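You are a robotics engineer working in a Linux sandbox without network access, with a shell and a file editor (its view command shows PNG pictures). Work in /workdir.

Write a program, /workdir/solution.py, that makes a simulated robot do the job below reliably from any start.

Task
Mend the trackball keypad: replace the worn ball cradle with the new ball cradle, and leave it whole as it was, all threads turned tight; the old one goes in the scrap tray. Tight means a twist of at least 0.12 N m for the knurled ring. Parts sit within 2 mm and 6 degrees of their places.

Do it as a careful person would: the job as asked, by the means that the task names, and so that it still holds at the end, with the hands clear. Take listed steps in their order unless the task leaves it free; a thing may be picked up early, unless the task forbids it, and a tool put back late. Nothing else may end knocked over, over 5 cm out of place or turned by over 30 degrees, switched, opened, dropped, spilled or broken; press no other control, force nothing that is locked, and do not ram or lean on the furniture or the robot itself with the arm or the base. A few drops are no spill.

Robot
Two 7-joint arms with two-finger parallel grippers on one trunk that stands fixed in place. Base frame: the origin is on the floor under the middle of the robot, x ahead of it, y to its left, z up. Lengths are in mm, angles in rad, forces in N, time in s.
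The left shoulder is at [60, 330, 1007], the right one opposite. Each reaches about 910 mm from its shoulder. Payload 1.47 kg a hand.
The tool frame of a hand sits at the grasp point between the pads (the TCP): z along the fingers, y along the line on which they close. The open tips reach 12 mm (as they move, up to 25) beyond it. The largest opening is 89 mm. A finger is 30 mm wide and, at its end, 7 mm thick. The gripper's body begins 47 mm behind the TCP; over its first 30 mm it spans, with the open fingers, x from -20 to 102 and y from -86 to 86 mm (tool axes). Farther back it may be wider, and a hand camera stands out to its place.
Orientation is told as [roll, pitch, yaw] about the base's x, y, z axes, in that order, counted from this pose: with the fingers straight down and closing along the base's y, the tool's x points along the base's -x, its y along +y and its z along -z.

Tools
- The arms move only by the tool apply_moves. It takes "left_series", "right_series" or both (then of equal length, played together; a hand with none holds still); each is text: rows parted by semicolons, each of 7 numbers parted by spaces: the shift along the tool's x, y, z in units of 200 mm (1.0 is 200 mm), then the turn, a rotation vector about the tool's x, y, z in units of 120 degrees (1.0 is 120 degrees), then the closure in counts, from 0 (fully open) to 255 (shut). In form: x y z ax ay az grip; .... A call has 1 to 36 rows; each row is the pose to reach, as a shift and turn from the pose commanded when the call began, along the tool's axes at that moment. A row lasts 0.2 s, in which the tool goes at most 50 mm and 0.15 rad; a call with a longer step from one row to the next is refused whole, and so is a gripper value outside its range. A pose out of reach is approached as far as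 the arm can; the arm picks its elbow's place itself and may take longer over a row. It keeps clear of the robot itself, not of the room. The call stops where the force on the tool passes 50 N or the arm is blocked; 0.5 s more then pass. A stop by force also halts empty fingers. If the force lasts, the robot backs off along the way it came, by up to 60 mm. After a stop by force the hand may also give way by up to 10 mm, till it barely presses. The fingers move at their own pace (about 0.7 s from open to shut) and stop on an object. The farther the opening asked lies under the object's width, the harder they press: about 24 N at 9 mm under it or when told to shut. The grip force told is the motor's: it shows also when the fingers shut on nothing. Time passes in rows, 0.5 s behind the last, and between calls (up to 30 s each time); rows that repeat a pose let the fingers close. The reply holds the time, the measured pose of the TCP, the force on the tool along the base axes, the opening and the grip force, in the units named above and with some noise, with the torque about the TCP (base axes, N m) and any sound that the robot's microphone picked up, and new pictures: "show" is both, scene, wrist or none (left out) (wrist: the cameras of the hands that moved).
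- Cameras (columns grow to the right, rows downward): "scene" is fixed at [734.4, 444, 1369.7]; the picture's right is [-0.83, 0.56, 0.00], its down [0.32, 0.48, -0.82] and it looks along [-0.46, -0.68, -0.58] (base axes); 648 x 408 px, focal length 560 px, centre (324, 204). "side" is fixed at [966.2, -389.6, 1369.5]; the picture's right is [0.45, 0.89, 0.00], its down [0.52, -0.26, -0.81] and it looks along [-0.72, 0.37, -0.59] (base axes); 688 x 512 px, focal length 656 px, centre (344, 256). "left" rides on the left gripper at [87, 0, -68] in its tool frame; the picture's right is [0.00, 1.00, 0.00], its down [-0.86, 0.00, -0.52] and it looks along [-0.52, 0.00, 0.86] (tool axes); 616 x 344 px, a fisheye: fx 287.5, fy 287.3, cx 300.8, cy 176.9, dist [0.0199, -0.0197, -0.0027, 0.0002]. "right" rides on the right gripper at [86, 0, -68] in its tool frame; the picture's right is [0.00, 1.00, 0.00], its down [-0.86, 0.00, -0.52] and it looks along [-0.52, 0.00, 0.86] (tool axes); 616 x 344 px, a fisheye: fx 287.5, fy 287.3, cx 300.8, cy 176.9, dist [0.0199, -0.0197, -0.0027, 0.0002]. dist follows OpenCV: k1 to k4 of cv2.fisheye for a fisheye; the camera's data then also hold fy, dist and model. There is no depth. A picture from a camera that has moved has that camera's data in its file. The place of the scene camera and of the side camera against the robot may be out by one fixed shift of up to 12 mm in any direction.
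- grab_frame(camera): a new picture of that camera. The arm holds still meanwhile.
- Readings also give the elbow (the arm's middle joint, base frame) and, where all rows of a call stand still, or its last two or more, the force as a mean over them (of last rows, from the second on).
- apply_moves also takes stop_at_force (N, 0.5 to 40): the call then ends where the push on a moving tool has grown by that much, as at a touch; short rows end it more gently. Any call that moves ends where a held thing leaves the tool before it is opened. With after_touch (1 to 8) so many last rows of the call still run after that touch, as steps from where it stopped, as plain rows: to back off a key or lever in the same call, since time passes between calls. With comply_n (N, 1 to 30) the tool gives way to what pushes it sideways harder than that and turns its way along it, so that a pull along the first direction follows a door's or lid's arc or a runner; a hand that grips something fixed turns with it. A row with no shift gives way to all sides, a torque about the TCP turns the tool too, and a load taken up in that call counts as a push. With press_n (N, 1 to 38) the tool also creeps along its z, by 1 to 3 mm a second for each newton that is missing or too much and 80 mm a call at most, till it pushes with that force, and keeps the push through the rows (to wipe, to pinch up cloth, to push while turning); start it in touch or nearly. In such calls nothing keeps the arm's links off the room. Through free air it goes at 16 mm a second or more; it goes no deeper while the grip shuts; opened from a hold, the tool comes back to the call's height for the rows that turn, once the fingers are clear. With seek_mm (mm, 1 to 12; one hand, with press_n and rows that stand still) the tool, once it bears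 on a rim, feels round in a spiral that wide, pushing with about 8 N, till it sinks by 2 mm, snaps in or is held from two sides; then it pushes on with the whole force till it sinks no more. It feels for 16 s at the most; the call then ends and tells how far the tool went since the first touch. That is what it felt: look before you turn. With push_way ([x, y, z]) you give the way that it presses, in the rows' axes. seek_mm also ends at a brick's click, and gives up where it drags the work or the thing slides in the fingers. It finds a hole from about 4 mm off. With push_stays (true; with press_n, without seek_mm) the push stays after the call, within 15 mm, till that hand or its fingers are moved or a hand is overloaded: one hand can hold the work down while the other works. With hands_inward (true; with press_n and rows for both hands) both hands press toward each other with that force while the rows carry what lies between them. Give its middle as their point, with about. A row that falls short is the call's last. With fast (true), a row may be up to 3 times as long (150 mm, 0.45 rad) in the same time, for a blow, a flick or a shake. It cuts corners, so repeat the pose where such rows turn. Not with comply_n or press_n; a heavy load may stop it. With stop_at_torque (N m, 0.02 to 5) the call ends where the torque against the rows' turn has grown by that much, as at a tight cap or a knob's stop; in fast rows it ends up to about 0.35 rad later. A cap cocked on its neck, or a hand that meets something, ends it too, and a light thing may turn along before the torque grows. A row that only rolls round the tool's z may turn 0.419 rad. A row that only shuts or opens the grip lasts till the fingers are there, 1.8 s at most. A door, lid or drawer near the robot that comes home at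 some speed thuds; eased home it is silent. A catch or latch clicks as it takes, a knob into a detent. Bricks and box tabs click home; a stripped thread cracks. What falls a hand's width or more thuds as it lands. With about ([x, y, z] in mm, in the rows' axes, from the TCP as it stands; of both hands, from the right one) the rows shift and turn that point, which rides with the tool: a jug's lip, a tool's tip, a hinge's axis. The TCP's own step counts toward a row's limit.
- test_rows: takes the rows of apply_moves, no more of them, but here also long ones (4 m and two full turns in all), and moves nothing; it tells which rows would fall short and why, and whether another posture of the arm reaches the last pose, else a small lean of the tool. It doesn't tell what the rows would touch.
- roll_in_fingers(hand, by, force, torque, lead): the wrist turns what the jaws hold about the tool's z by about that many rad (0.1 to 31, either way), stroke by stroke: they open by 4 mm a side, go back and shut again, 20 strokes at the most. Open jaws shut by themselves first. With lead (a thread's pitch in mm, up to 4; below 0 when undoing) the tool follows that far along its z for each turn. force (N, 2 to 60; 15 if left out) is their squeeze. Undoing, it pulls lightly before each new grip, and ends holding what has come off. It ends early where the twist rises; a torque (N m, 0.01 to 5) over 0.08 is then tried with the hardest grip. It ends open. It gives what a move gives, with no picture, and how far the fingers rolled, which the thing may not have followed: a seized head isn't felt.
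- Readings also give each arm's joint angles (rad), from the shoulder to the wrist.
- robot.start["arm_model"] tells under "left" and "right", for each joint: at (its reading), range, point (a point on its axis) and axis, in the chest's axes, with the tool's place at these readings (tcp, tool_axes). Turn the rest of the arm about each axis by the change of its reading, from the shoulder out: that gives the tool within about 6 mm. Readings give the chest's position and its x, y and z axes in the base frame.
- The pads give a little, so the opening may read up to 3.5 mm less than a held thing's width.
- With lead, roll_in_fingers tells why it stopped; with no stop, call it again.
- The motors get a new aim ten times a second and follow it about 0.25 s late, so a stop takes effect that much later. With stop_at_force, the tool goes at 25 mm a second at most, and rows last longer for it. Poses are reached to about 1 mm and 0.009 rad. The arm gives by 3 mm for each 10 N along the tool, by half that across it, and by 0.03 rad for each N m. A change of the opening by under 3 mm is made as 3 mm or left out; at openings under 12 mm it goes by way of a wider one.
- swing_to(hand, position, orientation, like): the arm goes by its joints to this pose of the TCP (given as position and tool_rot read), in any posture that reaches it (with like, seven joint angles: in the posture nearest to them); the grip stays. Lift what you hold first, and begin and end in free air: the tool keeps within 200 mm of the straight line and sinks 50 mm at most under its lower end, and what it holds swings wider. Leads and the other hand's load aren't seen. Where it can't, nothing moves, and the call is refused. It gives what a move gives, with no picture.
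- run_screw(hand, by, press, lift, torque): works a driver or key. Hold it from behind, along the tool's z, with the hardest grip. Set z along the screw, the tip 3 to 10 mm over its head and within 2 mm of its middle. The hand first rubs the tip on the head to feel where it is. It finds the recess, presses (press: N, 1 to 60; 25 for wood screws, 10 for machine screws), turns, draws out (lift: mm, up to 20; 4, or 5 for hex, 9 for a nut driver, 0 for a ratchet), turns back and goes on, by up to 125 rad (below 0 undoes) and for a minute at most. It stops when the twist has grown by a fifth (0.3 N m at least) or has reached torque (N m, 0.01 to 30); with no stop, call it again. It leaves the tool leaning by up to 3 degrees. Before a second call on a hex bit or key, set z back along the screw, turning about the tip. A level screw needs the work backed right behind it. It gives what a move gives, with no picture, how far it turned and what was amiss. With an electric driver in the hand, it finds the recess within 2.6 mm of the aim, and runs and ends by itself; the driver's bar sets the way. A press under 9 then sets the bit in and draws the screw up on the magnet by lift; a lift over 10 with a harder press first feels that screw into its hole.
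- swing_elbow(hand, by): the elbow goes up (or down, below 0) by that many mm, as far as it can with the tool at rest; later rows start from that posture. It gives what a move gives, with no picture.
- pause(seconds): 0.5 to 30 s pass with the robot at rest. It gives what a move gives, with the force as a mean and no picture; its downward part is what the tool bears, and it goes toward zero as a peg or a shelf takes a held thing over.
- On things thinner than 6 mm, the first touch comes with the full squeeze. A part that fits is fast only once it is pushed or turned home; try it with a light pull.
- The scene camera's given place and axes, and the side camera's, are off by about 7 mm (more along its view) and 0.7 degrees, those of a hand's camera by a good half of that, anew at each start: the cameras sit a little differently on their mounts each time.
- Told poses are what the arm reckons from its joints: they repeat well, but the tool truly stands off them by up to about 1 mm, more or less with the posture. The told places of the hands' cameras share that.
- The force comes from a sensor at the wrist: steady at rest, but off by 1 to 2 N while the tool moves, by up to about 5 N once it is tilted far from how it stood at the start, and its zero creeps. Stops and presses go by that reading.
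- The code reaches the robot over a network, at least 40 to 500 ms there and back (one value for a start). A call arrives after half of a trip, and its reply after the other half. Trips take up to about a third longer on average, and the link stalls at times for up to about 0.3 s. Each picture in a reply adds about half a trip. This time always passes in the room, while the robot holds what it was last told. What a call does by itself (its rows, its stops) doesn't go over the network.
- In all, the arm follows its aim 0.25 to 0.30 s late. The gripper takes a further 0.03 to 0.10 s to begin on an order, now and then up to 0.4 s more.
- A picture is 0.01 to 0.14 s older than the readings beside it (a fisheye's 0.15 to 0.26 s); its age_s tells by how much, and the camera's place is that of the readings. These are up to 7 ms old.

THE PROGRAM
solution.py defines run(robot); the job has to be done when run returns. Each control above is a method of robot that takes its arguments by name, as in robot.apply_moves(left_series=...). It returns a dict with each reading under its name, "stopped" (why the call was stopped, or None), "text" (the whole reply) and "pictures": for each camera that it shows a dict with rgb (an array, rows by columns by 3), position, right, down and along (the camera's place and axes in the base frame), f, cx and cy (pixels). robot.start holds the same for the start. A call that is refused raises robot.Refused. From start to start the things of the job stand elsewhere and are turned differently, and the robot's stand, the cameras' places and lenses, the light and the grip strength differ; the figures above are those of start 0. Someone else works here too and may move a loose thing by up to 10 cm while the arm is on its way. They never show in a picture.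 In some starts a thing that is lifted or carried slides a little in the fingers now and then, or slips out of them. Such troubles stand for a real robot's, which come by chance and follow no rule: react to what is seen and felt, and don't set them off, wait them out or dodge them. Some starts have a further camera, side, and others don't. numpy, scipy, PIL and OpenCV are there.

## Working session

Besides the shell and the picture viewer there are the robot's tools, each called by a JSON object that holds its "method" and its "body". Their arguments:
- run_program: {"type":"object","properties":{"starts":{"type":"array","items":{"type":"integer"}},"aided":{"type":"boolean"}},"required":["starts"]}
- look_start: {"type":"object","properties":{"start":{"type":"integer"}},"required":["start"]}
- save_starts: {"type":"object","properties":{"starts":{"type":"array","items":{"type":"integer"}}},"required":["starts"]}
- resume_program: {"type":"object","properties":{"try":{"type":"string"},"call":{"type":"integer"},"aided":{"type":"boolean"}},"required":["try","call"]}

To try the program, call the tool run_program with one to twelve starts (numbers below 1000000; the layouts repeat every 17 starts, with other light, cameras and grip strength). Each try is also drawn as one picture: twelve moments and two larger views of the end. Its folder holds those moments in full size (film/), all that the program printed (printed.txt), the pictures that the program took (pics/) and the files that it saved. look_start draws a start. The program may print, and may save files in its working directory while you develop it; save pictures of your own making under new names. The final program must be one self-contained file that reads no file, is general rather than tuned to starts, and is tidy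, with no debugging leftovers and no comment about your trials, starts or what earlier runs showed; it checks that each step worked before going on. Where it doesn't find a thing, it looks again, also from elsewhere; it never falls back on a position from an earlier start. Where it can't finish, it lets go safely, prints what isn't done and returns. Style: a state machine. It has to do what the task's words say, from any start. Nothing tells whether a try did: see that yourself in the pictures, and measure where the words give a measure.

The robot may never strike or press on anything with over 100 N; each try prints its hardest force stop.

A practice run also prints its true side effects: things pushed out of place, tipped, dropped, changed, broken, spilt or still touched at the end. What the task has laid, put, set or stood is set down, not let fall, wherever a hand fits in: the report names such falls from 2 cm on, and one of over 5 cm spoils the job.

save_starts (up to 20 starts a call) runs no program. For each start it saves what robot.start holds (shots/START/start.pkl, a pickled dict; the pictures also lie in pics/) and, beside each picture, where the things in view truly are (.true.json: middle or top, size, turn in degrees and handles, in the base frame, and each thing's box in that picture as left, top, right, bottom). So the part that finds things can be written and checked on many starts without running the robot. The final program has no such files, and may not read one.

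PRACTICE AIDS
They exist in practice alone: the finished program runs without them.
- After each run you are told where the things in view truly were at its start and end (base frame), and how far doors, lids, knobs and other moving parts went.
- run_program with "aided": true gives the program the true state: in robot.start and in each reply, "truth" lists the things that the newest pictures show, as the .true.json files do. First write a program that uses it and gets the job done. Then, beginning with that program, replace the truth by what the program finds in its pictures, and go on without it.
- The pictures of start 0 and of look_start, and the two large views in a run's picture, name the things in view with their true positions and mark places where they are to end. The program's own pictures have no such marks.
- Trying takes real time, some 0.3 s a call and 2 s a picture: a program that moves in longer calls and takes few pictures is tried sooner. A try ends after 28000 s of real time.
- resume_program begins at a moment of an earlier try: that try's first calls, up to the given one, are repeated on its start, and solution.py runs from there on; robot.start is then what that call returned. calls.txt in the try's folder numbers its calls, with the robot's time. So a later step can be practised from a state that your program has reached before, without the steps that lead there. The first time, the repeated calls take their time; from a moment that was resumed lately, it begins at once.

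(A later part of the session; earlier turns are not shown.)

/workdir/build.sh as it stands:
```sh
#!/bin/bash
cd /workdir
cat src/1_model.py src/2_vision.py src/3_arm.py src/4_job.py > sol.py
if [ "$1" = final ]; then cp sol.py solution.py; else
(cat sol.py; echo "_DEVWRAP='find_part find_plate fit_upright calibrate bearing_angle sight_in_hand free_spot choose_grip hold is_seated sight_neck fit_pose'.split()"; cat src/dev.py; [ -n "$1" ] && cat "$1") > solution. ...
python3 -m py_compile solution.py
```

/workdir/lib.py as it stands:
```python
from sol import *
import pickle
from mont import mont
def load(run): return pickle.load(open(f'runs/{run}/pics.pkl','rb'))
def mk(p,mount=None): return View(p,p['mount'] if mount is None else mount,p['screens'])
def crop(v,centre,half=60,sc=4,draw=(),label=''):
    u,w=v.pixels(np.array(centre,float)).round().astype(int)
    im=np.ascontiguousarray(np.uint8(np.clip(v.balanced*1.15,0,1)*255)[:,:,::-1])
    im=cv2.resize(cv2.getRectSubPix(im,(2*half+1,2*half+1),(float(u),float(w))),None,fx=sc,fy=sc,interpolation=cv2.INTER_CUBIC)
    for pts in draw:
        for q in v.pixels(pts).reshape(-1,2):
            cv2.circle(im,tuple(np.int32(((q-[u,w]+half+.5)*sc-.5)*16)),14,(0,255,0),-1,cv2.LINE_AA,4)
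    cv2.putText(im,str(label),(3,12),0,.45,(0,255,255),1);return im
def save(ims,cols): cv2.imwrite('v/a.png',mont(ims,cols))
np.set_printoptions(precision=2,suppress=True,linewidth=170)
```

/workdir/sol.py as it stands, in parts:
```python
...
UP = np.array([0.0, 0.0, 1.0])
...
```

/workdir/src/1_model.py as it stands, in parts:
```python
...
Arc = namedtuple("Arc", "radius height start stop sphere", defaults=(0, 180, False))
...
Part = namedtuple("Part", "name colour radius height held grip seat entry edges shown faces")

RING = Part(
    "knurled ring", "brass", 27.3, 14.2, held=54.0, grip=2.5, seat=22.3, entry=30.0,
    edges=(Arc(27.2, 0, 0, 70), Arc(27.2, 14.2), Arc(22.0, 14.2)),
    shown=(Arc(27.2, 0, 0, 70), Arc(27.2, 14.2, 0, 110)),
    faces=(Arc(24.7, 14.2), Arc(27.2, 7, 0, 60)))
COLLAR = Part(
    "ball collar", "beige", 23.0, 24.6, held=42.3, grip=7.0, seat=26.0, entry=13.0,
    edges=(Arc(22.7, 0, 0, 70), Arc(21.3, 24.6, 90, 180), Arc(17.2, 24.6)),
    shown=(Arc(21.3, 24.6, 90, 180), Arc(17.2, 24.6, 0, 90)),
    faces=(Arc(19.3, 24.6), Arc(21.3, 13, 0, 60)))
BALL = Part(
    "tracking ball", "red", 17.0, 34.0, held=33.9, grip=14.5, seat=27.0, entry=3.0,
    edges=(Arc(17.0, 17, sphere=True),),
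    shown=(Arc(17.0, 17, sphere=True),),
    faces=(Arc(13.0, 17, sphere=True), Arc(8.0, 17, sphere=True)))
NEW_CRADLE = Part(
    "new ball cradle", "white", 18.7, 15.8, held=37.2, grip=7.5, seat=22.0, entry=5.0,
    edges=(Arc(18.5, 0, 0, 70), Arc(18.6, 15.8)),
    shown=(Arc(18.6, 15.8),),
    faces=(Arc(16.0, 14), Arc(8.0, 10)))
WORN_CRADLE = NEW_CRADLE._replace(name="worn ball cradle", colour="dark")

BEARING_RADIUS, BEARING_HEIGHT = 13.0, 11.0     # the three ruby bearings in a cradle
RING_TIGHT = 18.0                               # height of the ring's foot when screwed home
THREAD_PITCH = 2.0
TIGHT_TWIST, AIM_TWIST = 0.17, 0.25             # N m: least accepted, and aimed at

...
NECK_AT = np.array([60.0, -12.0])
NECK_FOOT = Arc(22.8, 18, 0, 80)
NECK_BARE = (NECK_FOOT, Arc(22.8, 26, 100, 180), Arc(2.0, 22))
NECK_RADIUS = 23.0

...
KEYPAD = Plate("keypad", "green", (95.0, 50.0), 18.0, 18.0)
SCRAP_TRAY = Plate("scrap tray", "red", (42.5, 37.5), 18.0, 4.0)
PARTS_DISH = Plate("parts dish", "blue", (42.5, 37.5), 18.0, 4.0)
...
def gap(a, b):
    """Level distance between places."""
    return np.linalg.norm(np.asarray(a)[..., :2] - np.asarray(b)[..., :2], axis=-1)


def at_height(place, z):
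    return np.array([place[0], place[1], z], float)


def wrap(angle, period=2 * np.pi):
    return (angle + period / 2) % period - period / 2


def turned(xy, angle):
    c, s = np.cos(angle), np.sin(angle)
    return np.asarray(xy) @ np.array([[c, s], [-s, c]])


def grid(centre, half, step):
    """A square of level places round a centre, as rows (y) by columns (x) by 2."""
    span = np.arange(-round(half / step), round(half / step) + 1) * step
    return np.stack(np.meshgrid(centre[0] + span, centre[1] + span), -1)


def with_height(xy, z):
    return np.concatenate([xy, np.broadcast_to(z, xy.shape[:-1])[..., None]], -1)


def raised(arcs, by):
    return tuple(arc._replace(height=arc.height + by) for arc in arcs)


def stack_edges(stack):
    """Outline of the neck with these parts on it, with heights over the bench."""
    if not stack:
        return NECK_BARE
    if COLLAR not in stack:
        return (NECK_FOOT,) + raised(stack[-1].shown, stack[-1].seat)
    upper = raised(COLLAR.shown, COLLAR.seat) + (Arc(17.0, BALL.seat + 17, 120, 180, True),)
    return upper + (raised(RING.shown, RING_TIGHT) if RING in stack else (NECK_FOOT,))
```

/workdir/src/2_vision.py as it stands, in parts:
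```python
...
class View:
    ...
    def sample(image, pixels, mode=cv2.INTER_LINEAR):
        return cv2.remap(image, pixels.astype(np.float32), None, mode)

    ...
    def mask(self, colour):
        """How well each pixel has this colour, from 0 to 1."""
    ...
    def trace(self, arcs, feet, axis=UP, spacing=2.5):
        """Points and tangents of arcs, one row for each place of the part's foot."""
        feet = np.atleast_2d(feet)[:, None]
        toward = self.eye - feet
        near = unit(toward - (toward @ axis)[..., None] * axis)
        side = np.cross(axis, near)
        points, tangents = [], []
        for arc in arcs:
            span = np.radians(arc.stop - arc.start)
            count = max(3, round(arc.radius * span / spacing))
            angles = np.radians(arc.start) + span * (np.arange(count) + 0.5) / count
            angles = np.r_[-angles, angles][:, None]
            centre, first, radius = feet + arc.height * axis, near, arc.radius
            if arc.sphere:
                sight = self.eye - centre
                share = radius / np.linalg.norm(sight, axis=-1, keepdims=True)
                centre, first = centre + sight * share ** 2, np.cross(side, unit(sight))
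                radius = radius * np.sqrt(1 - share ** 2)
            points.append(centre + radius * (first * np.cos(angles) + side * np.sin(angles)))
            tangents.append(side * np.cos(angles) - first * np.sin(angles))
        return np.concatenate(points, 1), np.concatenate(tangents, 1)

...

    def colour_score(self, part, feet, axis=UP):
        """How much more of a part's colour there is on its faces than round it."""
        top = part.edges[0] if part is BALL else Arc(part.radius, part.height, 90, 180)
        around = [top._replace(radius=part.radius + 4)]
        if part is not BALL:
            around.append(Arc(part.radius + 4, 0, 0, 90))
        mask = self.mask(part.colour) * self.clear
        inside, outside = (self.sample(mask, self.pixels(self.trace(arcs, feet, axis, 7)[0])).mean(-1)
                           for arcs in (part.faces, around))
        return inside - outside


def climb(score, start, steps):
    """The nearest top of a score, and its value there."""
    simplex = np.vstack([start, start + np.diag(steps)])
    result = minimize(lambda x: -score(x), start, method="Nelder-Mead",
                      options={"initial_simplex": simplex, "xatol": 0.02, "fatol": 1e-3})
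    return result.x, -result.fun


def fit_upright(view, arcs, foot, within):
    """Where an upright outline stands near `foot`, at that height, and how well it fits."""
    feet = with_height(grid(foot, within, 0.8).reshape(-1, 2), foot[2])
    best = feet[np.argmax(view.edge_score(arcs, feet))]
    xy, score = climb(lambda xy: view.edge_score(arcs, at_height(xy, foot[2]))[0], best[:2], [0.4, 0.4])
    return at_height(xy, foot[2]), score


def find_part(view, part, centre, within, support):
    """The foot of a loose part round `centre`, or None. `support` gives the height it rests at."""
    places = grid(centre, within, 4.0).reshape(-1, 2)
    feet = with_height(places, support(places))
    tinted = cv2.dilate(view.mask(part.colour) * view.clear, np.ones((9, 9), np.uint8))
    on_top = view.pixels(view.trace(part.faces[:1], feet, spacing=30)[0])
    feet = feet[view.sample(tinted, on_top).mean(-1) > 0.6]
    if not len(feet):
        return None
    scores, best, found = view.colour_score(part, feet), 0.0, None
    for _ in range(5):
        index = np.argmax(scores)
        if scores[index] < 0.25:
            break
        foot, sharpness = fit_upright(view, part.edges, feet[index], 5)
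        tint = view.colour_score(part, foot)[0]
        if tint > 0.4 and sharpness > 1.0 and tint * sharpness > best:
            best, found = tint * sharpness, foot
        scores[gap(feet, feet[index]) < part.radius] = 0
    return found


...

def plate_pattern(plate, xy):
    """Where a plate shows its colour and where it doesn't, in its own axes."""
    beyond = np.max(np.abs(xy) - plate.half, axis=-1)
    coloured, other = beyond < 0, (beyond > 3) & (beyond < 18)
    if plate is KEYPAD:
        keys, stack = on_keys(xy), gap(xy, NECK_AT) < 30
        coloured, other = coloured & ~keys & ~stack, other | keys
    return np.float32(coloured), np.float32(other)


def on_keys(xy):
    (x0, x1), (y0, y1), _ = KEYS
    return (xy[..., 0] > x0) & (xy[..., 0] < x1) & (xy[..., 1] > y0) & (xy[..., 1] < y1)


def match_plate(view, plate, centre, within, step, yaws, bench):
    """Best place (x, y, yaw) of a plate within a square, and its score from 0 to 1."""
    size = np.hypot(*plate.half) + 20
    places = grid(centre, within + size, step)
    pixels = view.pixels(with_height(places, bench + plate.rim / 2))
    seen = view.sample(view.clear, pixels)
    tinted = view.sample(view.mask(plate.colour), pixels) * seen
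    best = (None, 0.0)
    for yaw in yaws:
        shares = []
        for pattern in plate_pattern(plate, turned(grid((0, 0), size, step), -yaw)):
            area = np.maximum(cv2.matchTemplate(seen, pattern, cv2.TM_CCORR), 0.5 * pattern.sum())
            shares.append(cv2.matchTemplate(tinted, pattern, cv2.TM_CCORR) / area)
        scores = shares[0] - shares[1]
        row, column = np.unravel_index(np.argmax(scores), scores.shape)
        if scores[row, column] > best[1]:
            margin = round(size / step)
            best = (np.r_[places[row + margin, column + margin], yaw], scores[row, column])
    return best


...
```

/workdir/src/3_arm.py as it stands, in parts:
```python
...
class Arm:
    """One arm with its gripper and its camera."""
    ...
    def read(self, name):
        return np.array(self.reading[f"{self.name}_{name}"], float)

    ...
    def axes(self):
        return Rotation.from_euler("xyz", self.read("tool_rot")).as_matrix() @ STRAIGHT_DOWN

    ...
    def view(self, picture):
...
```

View /workdir/v/a.png

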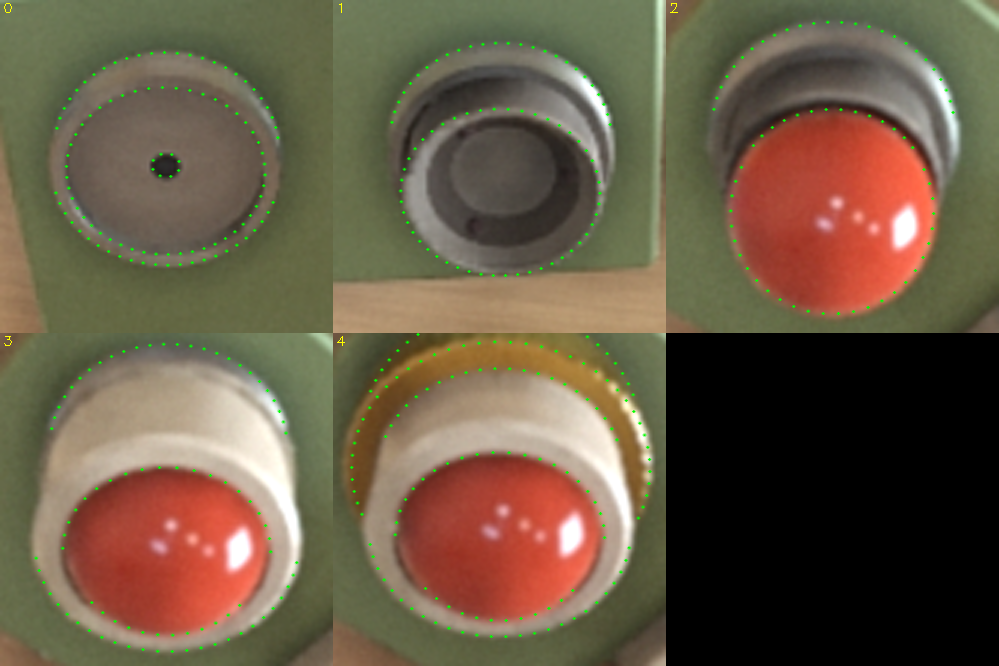

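```bash
cd /workdir && python3 - <<'E'
p='src/1_model.py';s=open(p).read()
a=s.index('RING = Part(');b=s.index('BEARING_RADIUS')
s=s[:a]+'''RING = Part(
    "knurled ring", "brass", 27.3, 14.2, held=54.3, grip=2.5, seat=22.3, entry=30.0,
    edges=(Arc(27.0, 0, 0, 70), Arc(26.6, 14.2), Arc(22.0, 14.0)),
    shown=(Arc(26.7, 0, 0, 70), Arc(26.6, 14.2, 0, 110), Arc(21.8, 14.2, 0, 70)),
    faces=(Arc(24.5, 14.2), Arc(27.0, 7, 0, 60)))
COLLAR = Part(
    "ball collar", "beige", 23.0, 24.6, held=42.3, grip=7.0, seat=26.0, entry=13.0,
    edges=(Arc(23.0, 0, 0, 70), Arc(21.0, 24.2, 90, 180), Arc(16.6, 24.8)),
    shown=(Arc(21.1, 24.2, 90, 180), Arc(16.65, 24.8, 0, 90), Arc(17.0, 18, 130, 180, sphere=True)),
    faces=(Arc(19.0, 24.6), Arc(21.3, 13, 0, 60)))
BALL = Part(
    "tracking ball", "red", 17.0, 34.0, held=33.9, grip=14.5, seat=27.0, entry=3.0,
    edges=(Arc(16.8, 17, sphere=True),),
    shown=(Arc(16.8, 17, 60, 180, sphere=True), Arc(16.1, 10.8, 0, 60)),
    faces=(Arc(13.0, 17, sphere=True), Arc(8.0, 17, sphere=True)))
NEW_CRADLE = Part(
    "new ball cradle", "white", 18.8, 15.8, held=37.2, grip=7.5, seat=22.0, entry=5.0,
    edges=(Arc(18.6, 0, 0, 70), Arc(18.8, 15.8)),
    shown=(Arc(18.8, 15.8),),
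    faces=(Arc(16.0, 14), Arc(8.0, 10)))
WORN_CRADLE = NEW_CRADLE._replace(name="worn ball cradle", colour="dark")

'''+s[b:]
s=s.replace('TIGHT_TWIST, AIM_TWIST = 0.17, 0.25 ','TIGHT_TWIST, AIM_TWIST = 0.16, 0.20 ')
s=s.replace('''NECK_FOOT = Arc(22.8, 18, 0, 80)
NECK_BARE = (NECK_FOOT, Arc(22.8, 26, 100, 180), Arc(2.0, 22))
NECK_RADIUS = 23.0''','''NECK_RADIUS, NECK_TOP = 23.0, 26.0
NECK_FOOT = Arc(NECK_RADIUS, 18, 0, 80)
NECK_BARE = (NECK_FOOT, Arc(22.4, NECK_TOP, 100, 180), Arc(19.5, NECK_TOP), Arc(2.8, 22))''')
a=s.index('def stack_edges')
s=s[:a]+'''def stack_edges(stack, ring_height=RING_TIGHT):
    """Outline of the neck with these parts on it, with heights over the bench."""
    if not stack:
        return NECK_BARE
    if RING in stack:
        return raised(RING.shown, ring_height) + raised(COLLAR.shown, COLLAR.seat)
    return (NECK_FOOT,) + raised(stack[-1].shown, stack[-1].seat)

'''
open(p,'w').write(s)

p='src/2_vision.py';s=open(p).read()
s=s.replace("count = max(3, round(arc.radius * span / spacing))","count = round(max(arc.radius, 8) * span / spacing) + 1")
a=s.index('    def colour_score');b=s.index('def climb')
s=s[:a]+'''    def share(self, colours, arcs, feet):
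        """The share of these arcs that is in view and has one of these colours."""
        pixels = self.pixels(self.trace(arcs, feet, spacing=7)[0])
        seen = self.sample(self.clear, pixels)
        tinted = np.max([self.sample(self.mask(colour), pixels) for colour in colours], axis=0)
        return (tinted * seen).mean(-1) / np.maximum(seen.mean(-1), 0.5)

    def likeness(self, part, feet):
        """How well a part's colour fills its faces and gives way to the ground round it, up to 1."""
        if part is BALL:
            around = [part.edges[0]._replace(radius=part.radius + 4)]
        else:
            around = [Arc(part.radius + 4, part.height, 90, 180), Arc(part.radius + 5, 0, 0, 90)]
        grounds = [colour for colour in ("wood", "green", "blue", "red") if colour != part.colour]
        return self.share([part.colour], part.faces, feet) * self.share(grounds, around, feet)

    def shows_neck(self, neck):
        """Whether something round stands on the keypad's green at this place."""
        outside, inside = (self.share([KEYPAD.colour], [arc], neck)[0] for arc in
                           (Arc(NECK_RADIUS + 8, KEYPAD.rim, 0, 80), Arc(NECK_RADIUS - 4, NECK_TOP, 0, 80)))
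        return outside - inside > 0.5


'''+s[b:]
s=s.replace("view.colour_score(part, feet)","view.likeness(part, feet)").replace("view.colour_score(part, foot)","view.likeness(part, foot)")
a=s.index('def plate_pattern');b=s.index('def on_keys')
s=s[:a]+'''def plate_pattern(plate, xy):
    """Where a plate shows its colour, where it doesn't, and where the bench shows, in its own axes."""
    beyond = np.max(np.abs(xy) - plate.half, axis=-1)
    coloured, around = beyond < 0, (beyond > 3) & (beyond < 18)
    plain = around
    if plate is KEYPAD:
        keys, stack = on_keys(xy), gap(xy, NECK_AT) < 30
        coloured, plain = coloured & ~keys & ~stack, around | keys
    return np.float32(coloured), np.float32(plain), np.float32(around)


'''+s[b:]
a=s.index('    tinted = view.sample(view.mask(plate.colour)');b=s.index('        row, column = np.unravel_index(np.argmax(scores), scores.shape)\n        if scores')
s=s[:a]+'''    tinted, wooden = (view.sample(view.mask(colour), pixels) * seen for colour in (plate.colour, "wood"))
    best = (None, 0.0)
    for yaw in yaws:
        shares, patterns = [], plate_pattern(plate, turned(grid((0, 0), size, step), -yaw))
        for image, pattern in zip((tinted, tinted, wooden), patterns):
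            area = np.maximum(cv2.matchTemplate(seen, pattern, cv2.TM_CCORR), 0.5 * pattern.sum())
            shares.append(cv2.matchTemplate(image, pattern, cv2.TM_CCORR) / area)
        scores = (shares[0] - shares[1]) * np.minimum(shares[2] / 0.6, 1)
'''+s[b:]
open(p,'w').write(s)
E
./build.sh; cat > t11.py <<'E'
# plate scores: at the truth, and best false one
from lib import *
import sys,glob,json
def views(runs,starts=()):
    class R: pass
    for s in starts:
        r=R();r.start=d=pickle.load(open(f'shots/{s}/start.pkl','rb'));T={}
        for f in glob.glob(f'shots/{s}/pics/*.true.json'):
            for t in json.load(open(f))['things']:
                if 'centre' in t: T[t['name']]=(t['centre'],t['yaw'],t['tilt'])
        for c in('left','right'): a=Arm(r,c);yield f's{s}{c[0]}',a.view(d['pictures'][c]),T,a.point,None
    for run in runs:
        for i,p in enumerate(load(run)):
            if i>1 or not p['tag'].endswith('y0'): yield f'{run}:{i}',mk(p),p['truth'],p['point'],p['part']
if __name__=='__main__':
  res={}
  for name,v,T,pt,held in views(sys.argv[1:],range(17)):
    for pl,n in((KEYPAD,'trackball keypad'),(SCRAP_TRAY,'scrap tray'),(PARTS_DISH,'parts dish')):
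        if n not in T: continue
        c=np.array(T[n][0]);y=np.radians(T[n][1]);kind='start' if name[0]=='s' else 'high' if pt[2]>960 else 'low'
        if kind=='low' and gap(c,pt)>70: continue
        t=match_plate(v,pl,c,12,1.5,y+np.radians([-3,0,3]),800)
        per=2*np.pi if pl is KEYPAD else np.pi
        b=match_plate(v,pl,v.eye+[170,0,0] if kind!='low' else c,360 if kind!='low' else 130,5.,np.arange(0,per,np.radians(6)),800)
        bad=b[0] is not None and (gap(b[0],c)>20 or abs(wrap(b[0][2]-y,per))>.2)
        res.setdefault((n,kind),[]).append((t[1],b[1],bad,name))
  for k,r in sorted(res.items()):
    print(k,len(r),'true pct',np.percentile([x[0] for x in r],[0,5,25,50]),'coarse',np.percentile([x[1] for x in r if not x[2]],[0,5,50]),'FALSE',[(x[3],round(float(x[1]),2),round(float(x[0]),2)) for x in sorted(r,key=lambda x:-x[1]) if x[2]][:5])
E
python3 t11.py 011_start0 011_start1 011_start2
```

```text
Traceback (most recent call last):
  File "/workdir/t11.py", line 17, in <module>
    for name,v,T,pt,held in views(sys.argv[1:],range(17)):
                            ~~~~~^^^^^^^^^^^^^^^^^^^^^^^^
  File "/workdir/t11.py", line 10, in views
    if 'centre' in t: T[t['name']]=(t['centre'],t['yaw'],t['tilt'])
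                                                ~^^^^^^^
KeyError: 'yaw'
```

```bash
cd /workdir && sed -i "s/if 'centre' in t: T/if 'yaw' in t and 'centre' in t: T/" t11.py && python3 t11.py 011_start0 011_start1 011_start2
```

```text
('parts dish', 'high') 33 true pct [0.16 0.2  0.75 0.97] coarse [0.68 0.75 0.99] FALSE [('011_start0:7', 0.69, 0.7), ('011_start0:20', 0.23, 0.23), ('011_start0:29', 0.21, 0.21), ('011_start0:16', 0.2, 0.19), ('011_start0:25', 0.19, 0.2)]
('parts dish', 'low') 9 true pct [0.72 0.73 0.76 0.77] coarse [0.73 0.74 0.79] FALSE []
('parts dish', 'start') 32 true pct [0.   0.05 0.94 0.96] coarse [0.   0.9  0.97] FALSE [('s15r', 0.95, 0.94), ('s0l', 0.56, 0.92), ('s11l', 0.49, 0.51), ('s6l', 0.24, 0.23), ('s13l', 0.11, 0.1)]
('scrap tray', 'high') 33 true pct [0.   0.   0.78 0.89] coarse [0.66 0.72 0.95] FALSE [('011_start1:7', 0.2, 0.11), ('011_start2:7', 0.19, 0.0), ('011_start2:54', 0.18, 0.0), ('011_start0:7', 0.18, 0.0), ('011_start1:36', 0.17, 0.0)]
('scrap tray', 'low') 9 true pct [0.68 0.68 0.71 0.73] coarse [0.74 0.74 0.74] FALSE []
('scrap tray', 'start') 34 true pct [0.75 0.83 0.9  0.94] coarse [0.71 0.92 0.98] FALSE [('s3r', 0.69, 0.83), ('s11r', 0.63, 0.85), ('s13r', 0.21, 0.75), ('s6r', 0.11, 0.82)]
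('trackball keypad', 'high') 33 true pct [0.61 0.7  0.73 0.76] coarse [0.67 0.68 0.75] FALSE [('011_start2:54', 0.62, 0.61)]
('trackball keypad', 'low') 82 true pct [0.54 0.63 0.68 0.73] coarse [0.57 0.61 0.71] FALSE []
('trackball keypad', 'start') 34 true pct [0.35 0.41 0.61 0.65] coarse [0.52 0.59 0.63] FALSE [('s15l', 0.7, 0.53), ('s14r', 0.69, 0.65), ('s9r', 0.69, 0.7), ('s3r', 0.67, 0.67), ('s15r', 0.67, 0.66)]
```

```bash
cd /workdir && cat > t12.py <<'E'
from t11 import *
ims=[]
for name,v,T,pt,held in views(['011_start2'],[15,14,9,3]):
    if name in('s15l','s14r','s9r','s3r','s15r','011_start2:54'):
        b=match_plate(v,KEYPAD,v.eye+[170,0,0],360,5.,np.radians(np.arange(0,360,6)),800)
        g=grid((0,0),100,4).reshape(-1,2);col=plate_pattern(KEYPAD,g)[0];pts=with_height(b[0][:2]+turned(g[col>0][::2],b[0][2]),809.)
        ims.append(crop(v,at_height(b[0],809),100,2,[pts],name));print(name,b,T['trackball keypad'])
save(ims,3)
E
python3 t12.py
```

```text
s15l (array([631.8,  29.2,   0. ]), np.float32(0.69850415)) ([677.0, 95.0, 814.0], -81.0, 0)
s15r (array([626.7,  44. ,   0. ]), np.float32(0.66994005)) ([677.0, 95.0, 814.0], -81.0, 0)
s14r (array([632.8,   7.1,   0. ]), np.float32(0.69450843)) ([696.0, 68.0, 814.0], -88.0, 0)
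s9r (array([ 636.4, -463.7,    0. ]), np.float32(0.69042164)) ([549.0, 80.0, 814.0], -95.0, 0)
s3r (array([584.9, -71.8,   0. ]), np.float32(0.67158014)) ([643.0, -25.0, 814.0], -91.0, 0)
011_start2:54 (array([494.73, -60.42,   1.36]), np.float32(0.618526)) ([514.0, 33.0, 814.0], -107.0, 0)
```

View /workdir/v/a.png

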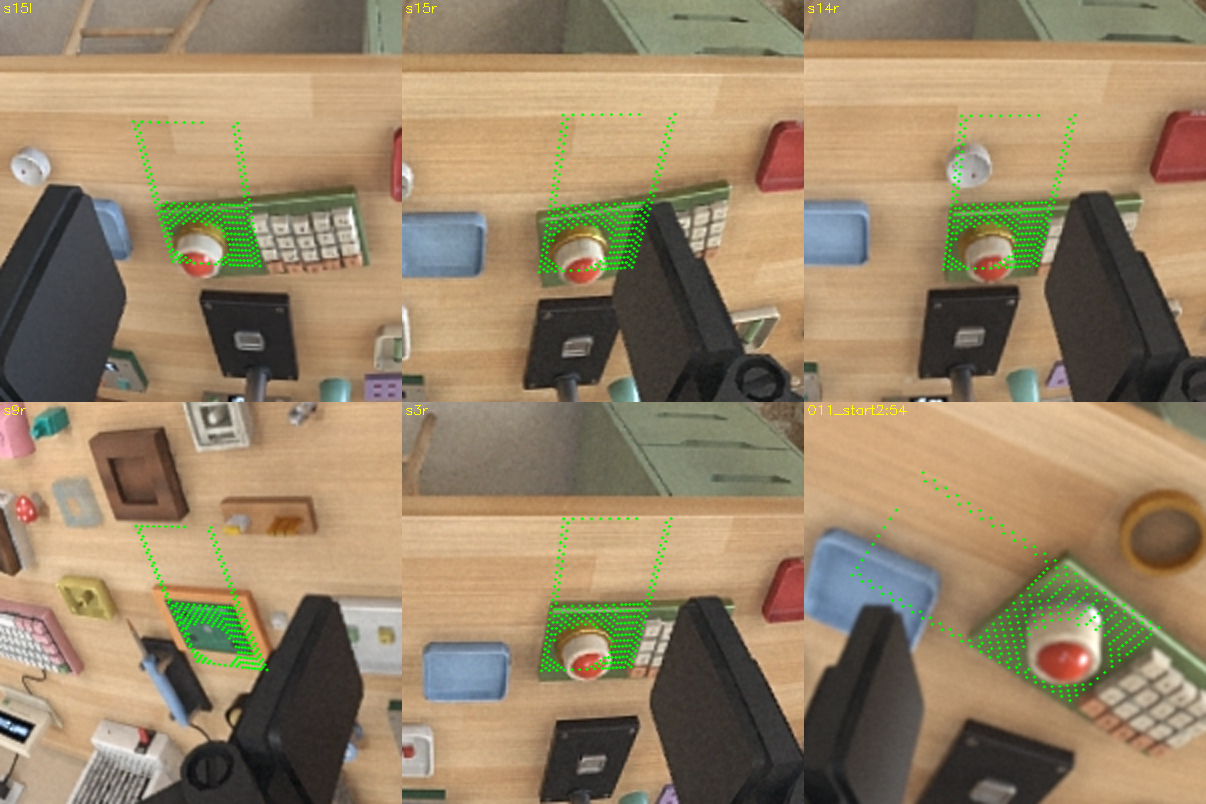

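```bash
cd /workdir && python3 - <<'E'
p='src/2_vision.py';s=open(p).read()
a=s.index('def plate_pattern');b=s.index('def on_keys')
s=s[:a]+'''def plate_regions(plate, xy):
    """In a plate's own axes: where it has its colour, where not, its whole, and a band round it."""
    beyond = np.max(np.abs(xy) - plate.half, axis=-1)
    whole, band = beyond < 0, (beyond > 3) & (beyond < 18)
    if plate is not KEYPAD:
        return whole, band, whole, band
    return whole & ~on_keys(xy) & (gap(xy, NECK_AT) > 30), band | on_keys(xy), whole, band


'''+s[b:]
a=s.index('        shares, patterns = [], plate_pattern');b=s.index('        row, column = np.unravel_index(np.argmax(scores), scores.shape)\n        if scores')
s=s[:a]+'''        shares, regions = [], np.float32(plate_regions(plate, turned(grid((0, 0), size, step), -yaw)))
        for image, region in zip((tinted, tinted, wooden, wooden), regions):
            area = np.maximum(cv2.matchTemplate(seen, region, cv2.TM_CCORR), 0.5 * region.sum())
            shares.append(cv2.matchTemplate(image, region, cv2.TM_CCORR) / area)
        scores = (shares[0] - shares[1]) * np.minimum(1.2 - 1.5 * shares[2], 1) * np.minimum(shares[3] / 0.6, 1)
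'''+s[b:]
open(p,'w').write(s)
E
./build.sh; python3 t11.py 011_start0 011_start1 011_start2
cat > t13.py <<'E'
# part candidates: true vs false
from t11 import *
import sol
P={p.name.replace('new ',''):p for p in (RING,COLLAR,BALL,NEW_CRADLE,WORN_CRADLE)}
res={}
for name,v,T,pt,held in views(sys.argv[1:],range(17)):
    if held: continue
    kind='start' if name[0]=='s' else 'high' if pt[2]>960 else 'low'
    for n,part in P.items():
        t=T.get(n);c=np.array(t[0]) if t else np.zeros(3);z=c[2]-part.height/2
        loose=z<808 and t
        if loose and (kind!='low' or gap(c,pt)<15):
            f,s=fit_upright(v,part.edges,at_height(c,800 if z<802 else 804),10 if kind=='start' else 4)
            if v.sample(v.clear,v.pixels(f[None,None]+10*UP))[0,0]>.5 and gap(c,v.eye)<330: res.setdefault((n,kind),[[],[]])[0].append((round(float(v.likeness(part,f)[0]),2),round(s,2),name))
        if not loose and kind=='low' and int(name.split(':')[1])%4: continue
        places=grid(v.eye+[150,0,0],340 if kind!='low' else 130,4.).reshape(-1,2);feet=with_height(places,800.)
        feet=feet[(gap(feet,c)>(30 if loose else 75))]
        tinted=cv2.dilate(v.mask(part.colour)*v.clear,np.ones((9,9),np.uint8))
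        feet=feet[v.sample(tinted,v.pixels(v.trace(part.faces[:1],feet,spacing=30)[0])).mean(-1)>.6][:30000]
        if not len(feet): continue
        sc=v.likeness(part,feet);f,s=fit_upright(v,part.edges,feet[np.argmax(sc)],5)
        near=min((gap(f,x[0]),k) for k,x in T.items())
        res.setdefault((n,kind),[[],[]])[1].append((round(float(v.likeness(part,f)[0]),2),round(s,2),name,near[1][-6:] if near[0]<45 else f[:2].astype(int).tolist()))
for k,(t,f) in sorted(res.items()):
    print(k,len(t),'TRUE worst',sorted(t)[:3],'minsharp',min([x[1] for x in t],default=0),'\n      FALSE',sorted(f,key=lambda x:-x[0]*x[1])[:3])
E
python3 t13.py 011_start0 011_start1 011_start2 | sed 's/np.float64//g; s/011_start/r/g'
```

```text
('parts dish', 'high') 33 true pct [0.16 0.2  0.75 0.97] coarse [0.68 0.71 0.99] FALSE [('011_start0:20', 0.23, 0.23), ('011_start0:29', 0.21, 0.21), ('011_start0:16', 0.2, 0.19), ('011_start0:25', 0.19, 0.2), ('011_start0:12', 0.16, 0.16)]
('parts dish', 'low') 9 true pct [0.72 0.73 0.76 0.77] coarse [0.73 0.74 0.79] FALSE []
('parts dish', 'start') 32 true pct [0.   0.05 0.94 0.96] coarse [0.   0.9  0.97] FALSE [('s15r', 0.95, 0.94), ('s0l', 0.52, 0.92), ('s11l', 0.49, 0.51), ('s6l', 0.24, 0.23), ('s13l', 0.11, 0.1)]
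('scrap tray', 'high') 33 true pct [0.   0.   0.78 0.89] coarse [0.66 0.72 0.95] FALSE [('011_start1:7', 0.19, 0.11), ('011_start2:7', 0.19, 0.0), ('011_start0:7', 0.18, 0.0), ('011_start1:36', 0.17, 0.0), ('011_start2:54', 0.15, 0.0)]
('scrap tray', 'low') 9 true pct [0.68 0.68 0.71 0.73] coarse [0.74 0.74 0.74] FALSE []
('scrap tray', 'start') 34 true pct [0.75 0.83 0.9  0.94] coarse [0.71 0.92 0.98] FALSE [('s3r', 0.69, 0.83), ('s11r', 0.62, 0.85), ('s13r', 0.21, 0.75), ('s6r', 0.11, 0.82)]
('trackball keypad', 'high') 33 true pct [0.5  0.6  0.65 0.73] coarse [0.49 0.56 0.71] FALSE []
('trackball keypad', 'low') 82 true pct [0.53 0.56 0.65 0.72] coarse [0.51 0.56 0.71] FALSE []
('trackball keypad', 'start') 34 true pct [0.27 0.4  0.54 0.62] coarse [0.48 0.49 0.61] FALSE [('s6r', 0.6, 0.6), ('s15l', 0.59, 0.53), ('s14l', 0.57, 0.53), ('s11r', 0.56, 0.43), ('s3l', 0.53, 0.35)]
('ball collar', 'high') 13 TRUE worst [(0.76, (2.12), 'r1:36'), (0.77, (1.94), 'r2:24'), (0.77, (1.94), 'r2:32')] minsharp 1.93 
      FALSE [(0.72, (1.52), 'r1:7', 'cradle'), (0.76, (1.4), 'r2:24', [529, 100]), (0.66, (1.61), 'r0:21', [487, -565])]
('ball collar', 'low') 6 TRUE worst [(0.59, (1.95), 'r1:19'), (0.61, (1.97), 'r1:46'), (0.77, (1.95), 'r2:23')] minsharp 1.95 
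      FALSE [(0.87, (1.31), 'r1:40', 'cradle'), (0.86, (1.31), 'r1:41', 'cradle'), (0.66, (1.49), 'r0:4', [497, -63])]
('ball collar', 'start') 0 TRUE worst [] minsharp 0 
      FALSE [(0.83, (1.55), 's11r', 'ousing'), (0.7, (1.78), 's4r', 'keypad'), (0.77, (1.57), 's13r', 'ousing')]
('ball cradle', 'high') 25 TRUE worst [(0.52, (1.17), 'r0:2'), (0.55, (1.23), 'r0:8'), (0.97, (1.88), 'r1:36')] minsharp 1.17 
      FALSE [(0.76, (1.71), 'r1:36', [870, -464]), (0.62, (1.71), 'r1:7', [979, 114]), (0.7, (1.47), 'r1:9', [865, -454])]
('ball cradle', 'low') 4 TRUE worst [(0.76, (1.69), 'r1:38'), (0.95, (1.8), 'r2:34'), (0.97, (1.8), 'r2:39')] minsharp 1.69 
      FALSE [(0.59, (1.41), 'r1:34', [848, -375]), (0.56, (1.44), 'r2:23', 'g ball'), (0.63, (1.22), 'r0:24', [759, -348])]
('ball cradle', 'start') 22 TRUE worst [(0.75, (1.69), 's13r'), (0.87, (1.64), 's11r'), (0.92, (1.88), 's4r')] minsharp 1.64 
      FALSE [(0.72, (1.58), 's16l', [877, 253]), (0.6, (1.7), 's10l', [822, 303]), (0.66, (1.34), 's3r', [207, 51])]
('knurled ring', 'high') 18 TRUE worst [(0.77, (1.71), 'r2:24'), (0.78, (1.72), 'r2:28'), (0.79, (1.72), 'r2:20')] minsharp 1.6 
      FALSE [(0.45, (1.27), 'r1:36', [701, -525]), (0.32, (1.29), 'r2:54', [535, -397]), (0.32, (1.18), 'r2:24', [530, -401])]
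('knurled ring', 'low') 9 TRUE worst [(0.93, (1.64), 'r2:51'), (0.94, (1.64), 'r2:19'), (0.96, (1.64), 'r0:43')] minsharp 1.63 
      FALSE [(0.15, (1.26), 'r1:35', [983, -234]), (0.09, (1.22), 'r1:34', [986, -296])]
('knurled ring', 'start') 0 TRUE worst [] minsharp 0 
      FALSE [(0.35, (1.3), 's6r', 'holder'), (0.25, (1.35), 's9r', [634, -422]), (0.33, (0.98), 's12r', 't leaf')]
('tracking ball', 'high') 7 TRUE worst [(0.96, (2.39), 'r2:28'), (0.96, (2.41), 'r2:32'), (0.99, (2.36), 'r1:36')] minsharp 2.36 
      FALSE [(0.49, (1.72), 'r0:29', 'p tray'), (0.53, (1.34), 'r0:9', 'p tray'), (0.5, (1.42), 'r0:21', 'p tray')]
('tracking ball', 'low') 6 TRUE worst [(0.9, (2.21), 'r1:42'), (0.9, (2.23), 'r1:23'), (0.96, (2.21), 'r2:27')] minsharp 2.21 
      FALSE [(0.95, (2.05), 'r2:39', 'g ball'), (0.42, (1.36), 'r1:27', 'cradle'), (0.43, (1.3), 'r0:28', 'p tray')]
('tracking ball', 'start') 0 TRUE worst [] minsharp 0 
      FALSE [(0.54, (1.5), 's11r', 'p tray'), (0.51, (1.54), 's15r', [600, 208]), (0.51, (1.49), 's14r', 'p tray')]
('worn ball cradle', 'high') 5 TRUE worst [(0.93, (1.84), 'r2:32'), (0.99, (1.94), 'r0:29'), (0.99, (1.97), 'r1:33')] minsharp 1.84 
      FALSE [(0.89, (1.35), 'r1:36', [597, -61]), (0.88, (1.35), 'r1:16', [862, 45]), (0.81, (1.39), 'r1:2', [866, 41])]
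('worn ball cradle', 'low') 6 TRUE worst [(0.85, (1.85), 'r2:62'), (0.85, (1.9), 'r2:31'), (0.9, (2.02), 'r0:53')] minsharp 1.85 
      FALSE [(0.89, (1.25), 'r1:42', 's dish'), (0.75, (1.43), 'r2:34', 's dish'), (0.63, (1.23), 'r2:43', 's dish')]
('worn ball cradle', 'start') 0 TRUE worst [] minsharp 0 
      FALSE [(0.74, (1.36), 's0l', [687, -175]), (0.83, (1.17), 's8r', 's dish'), (0.64, (1.41), 's10r', [768, -230])]
```

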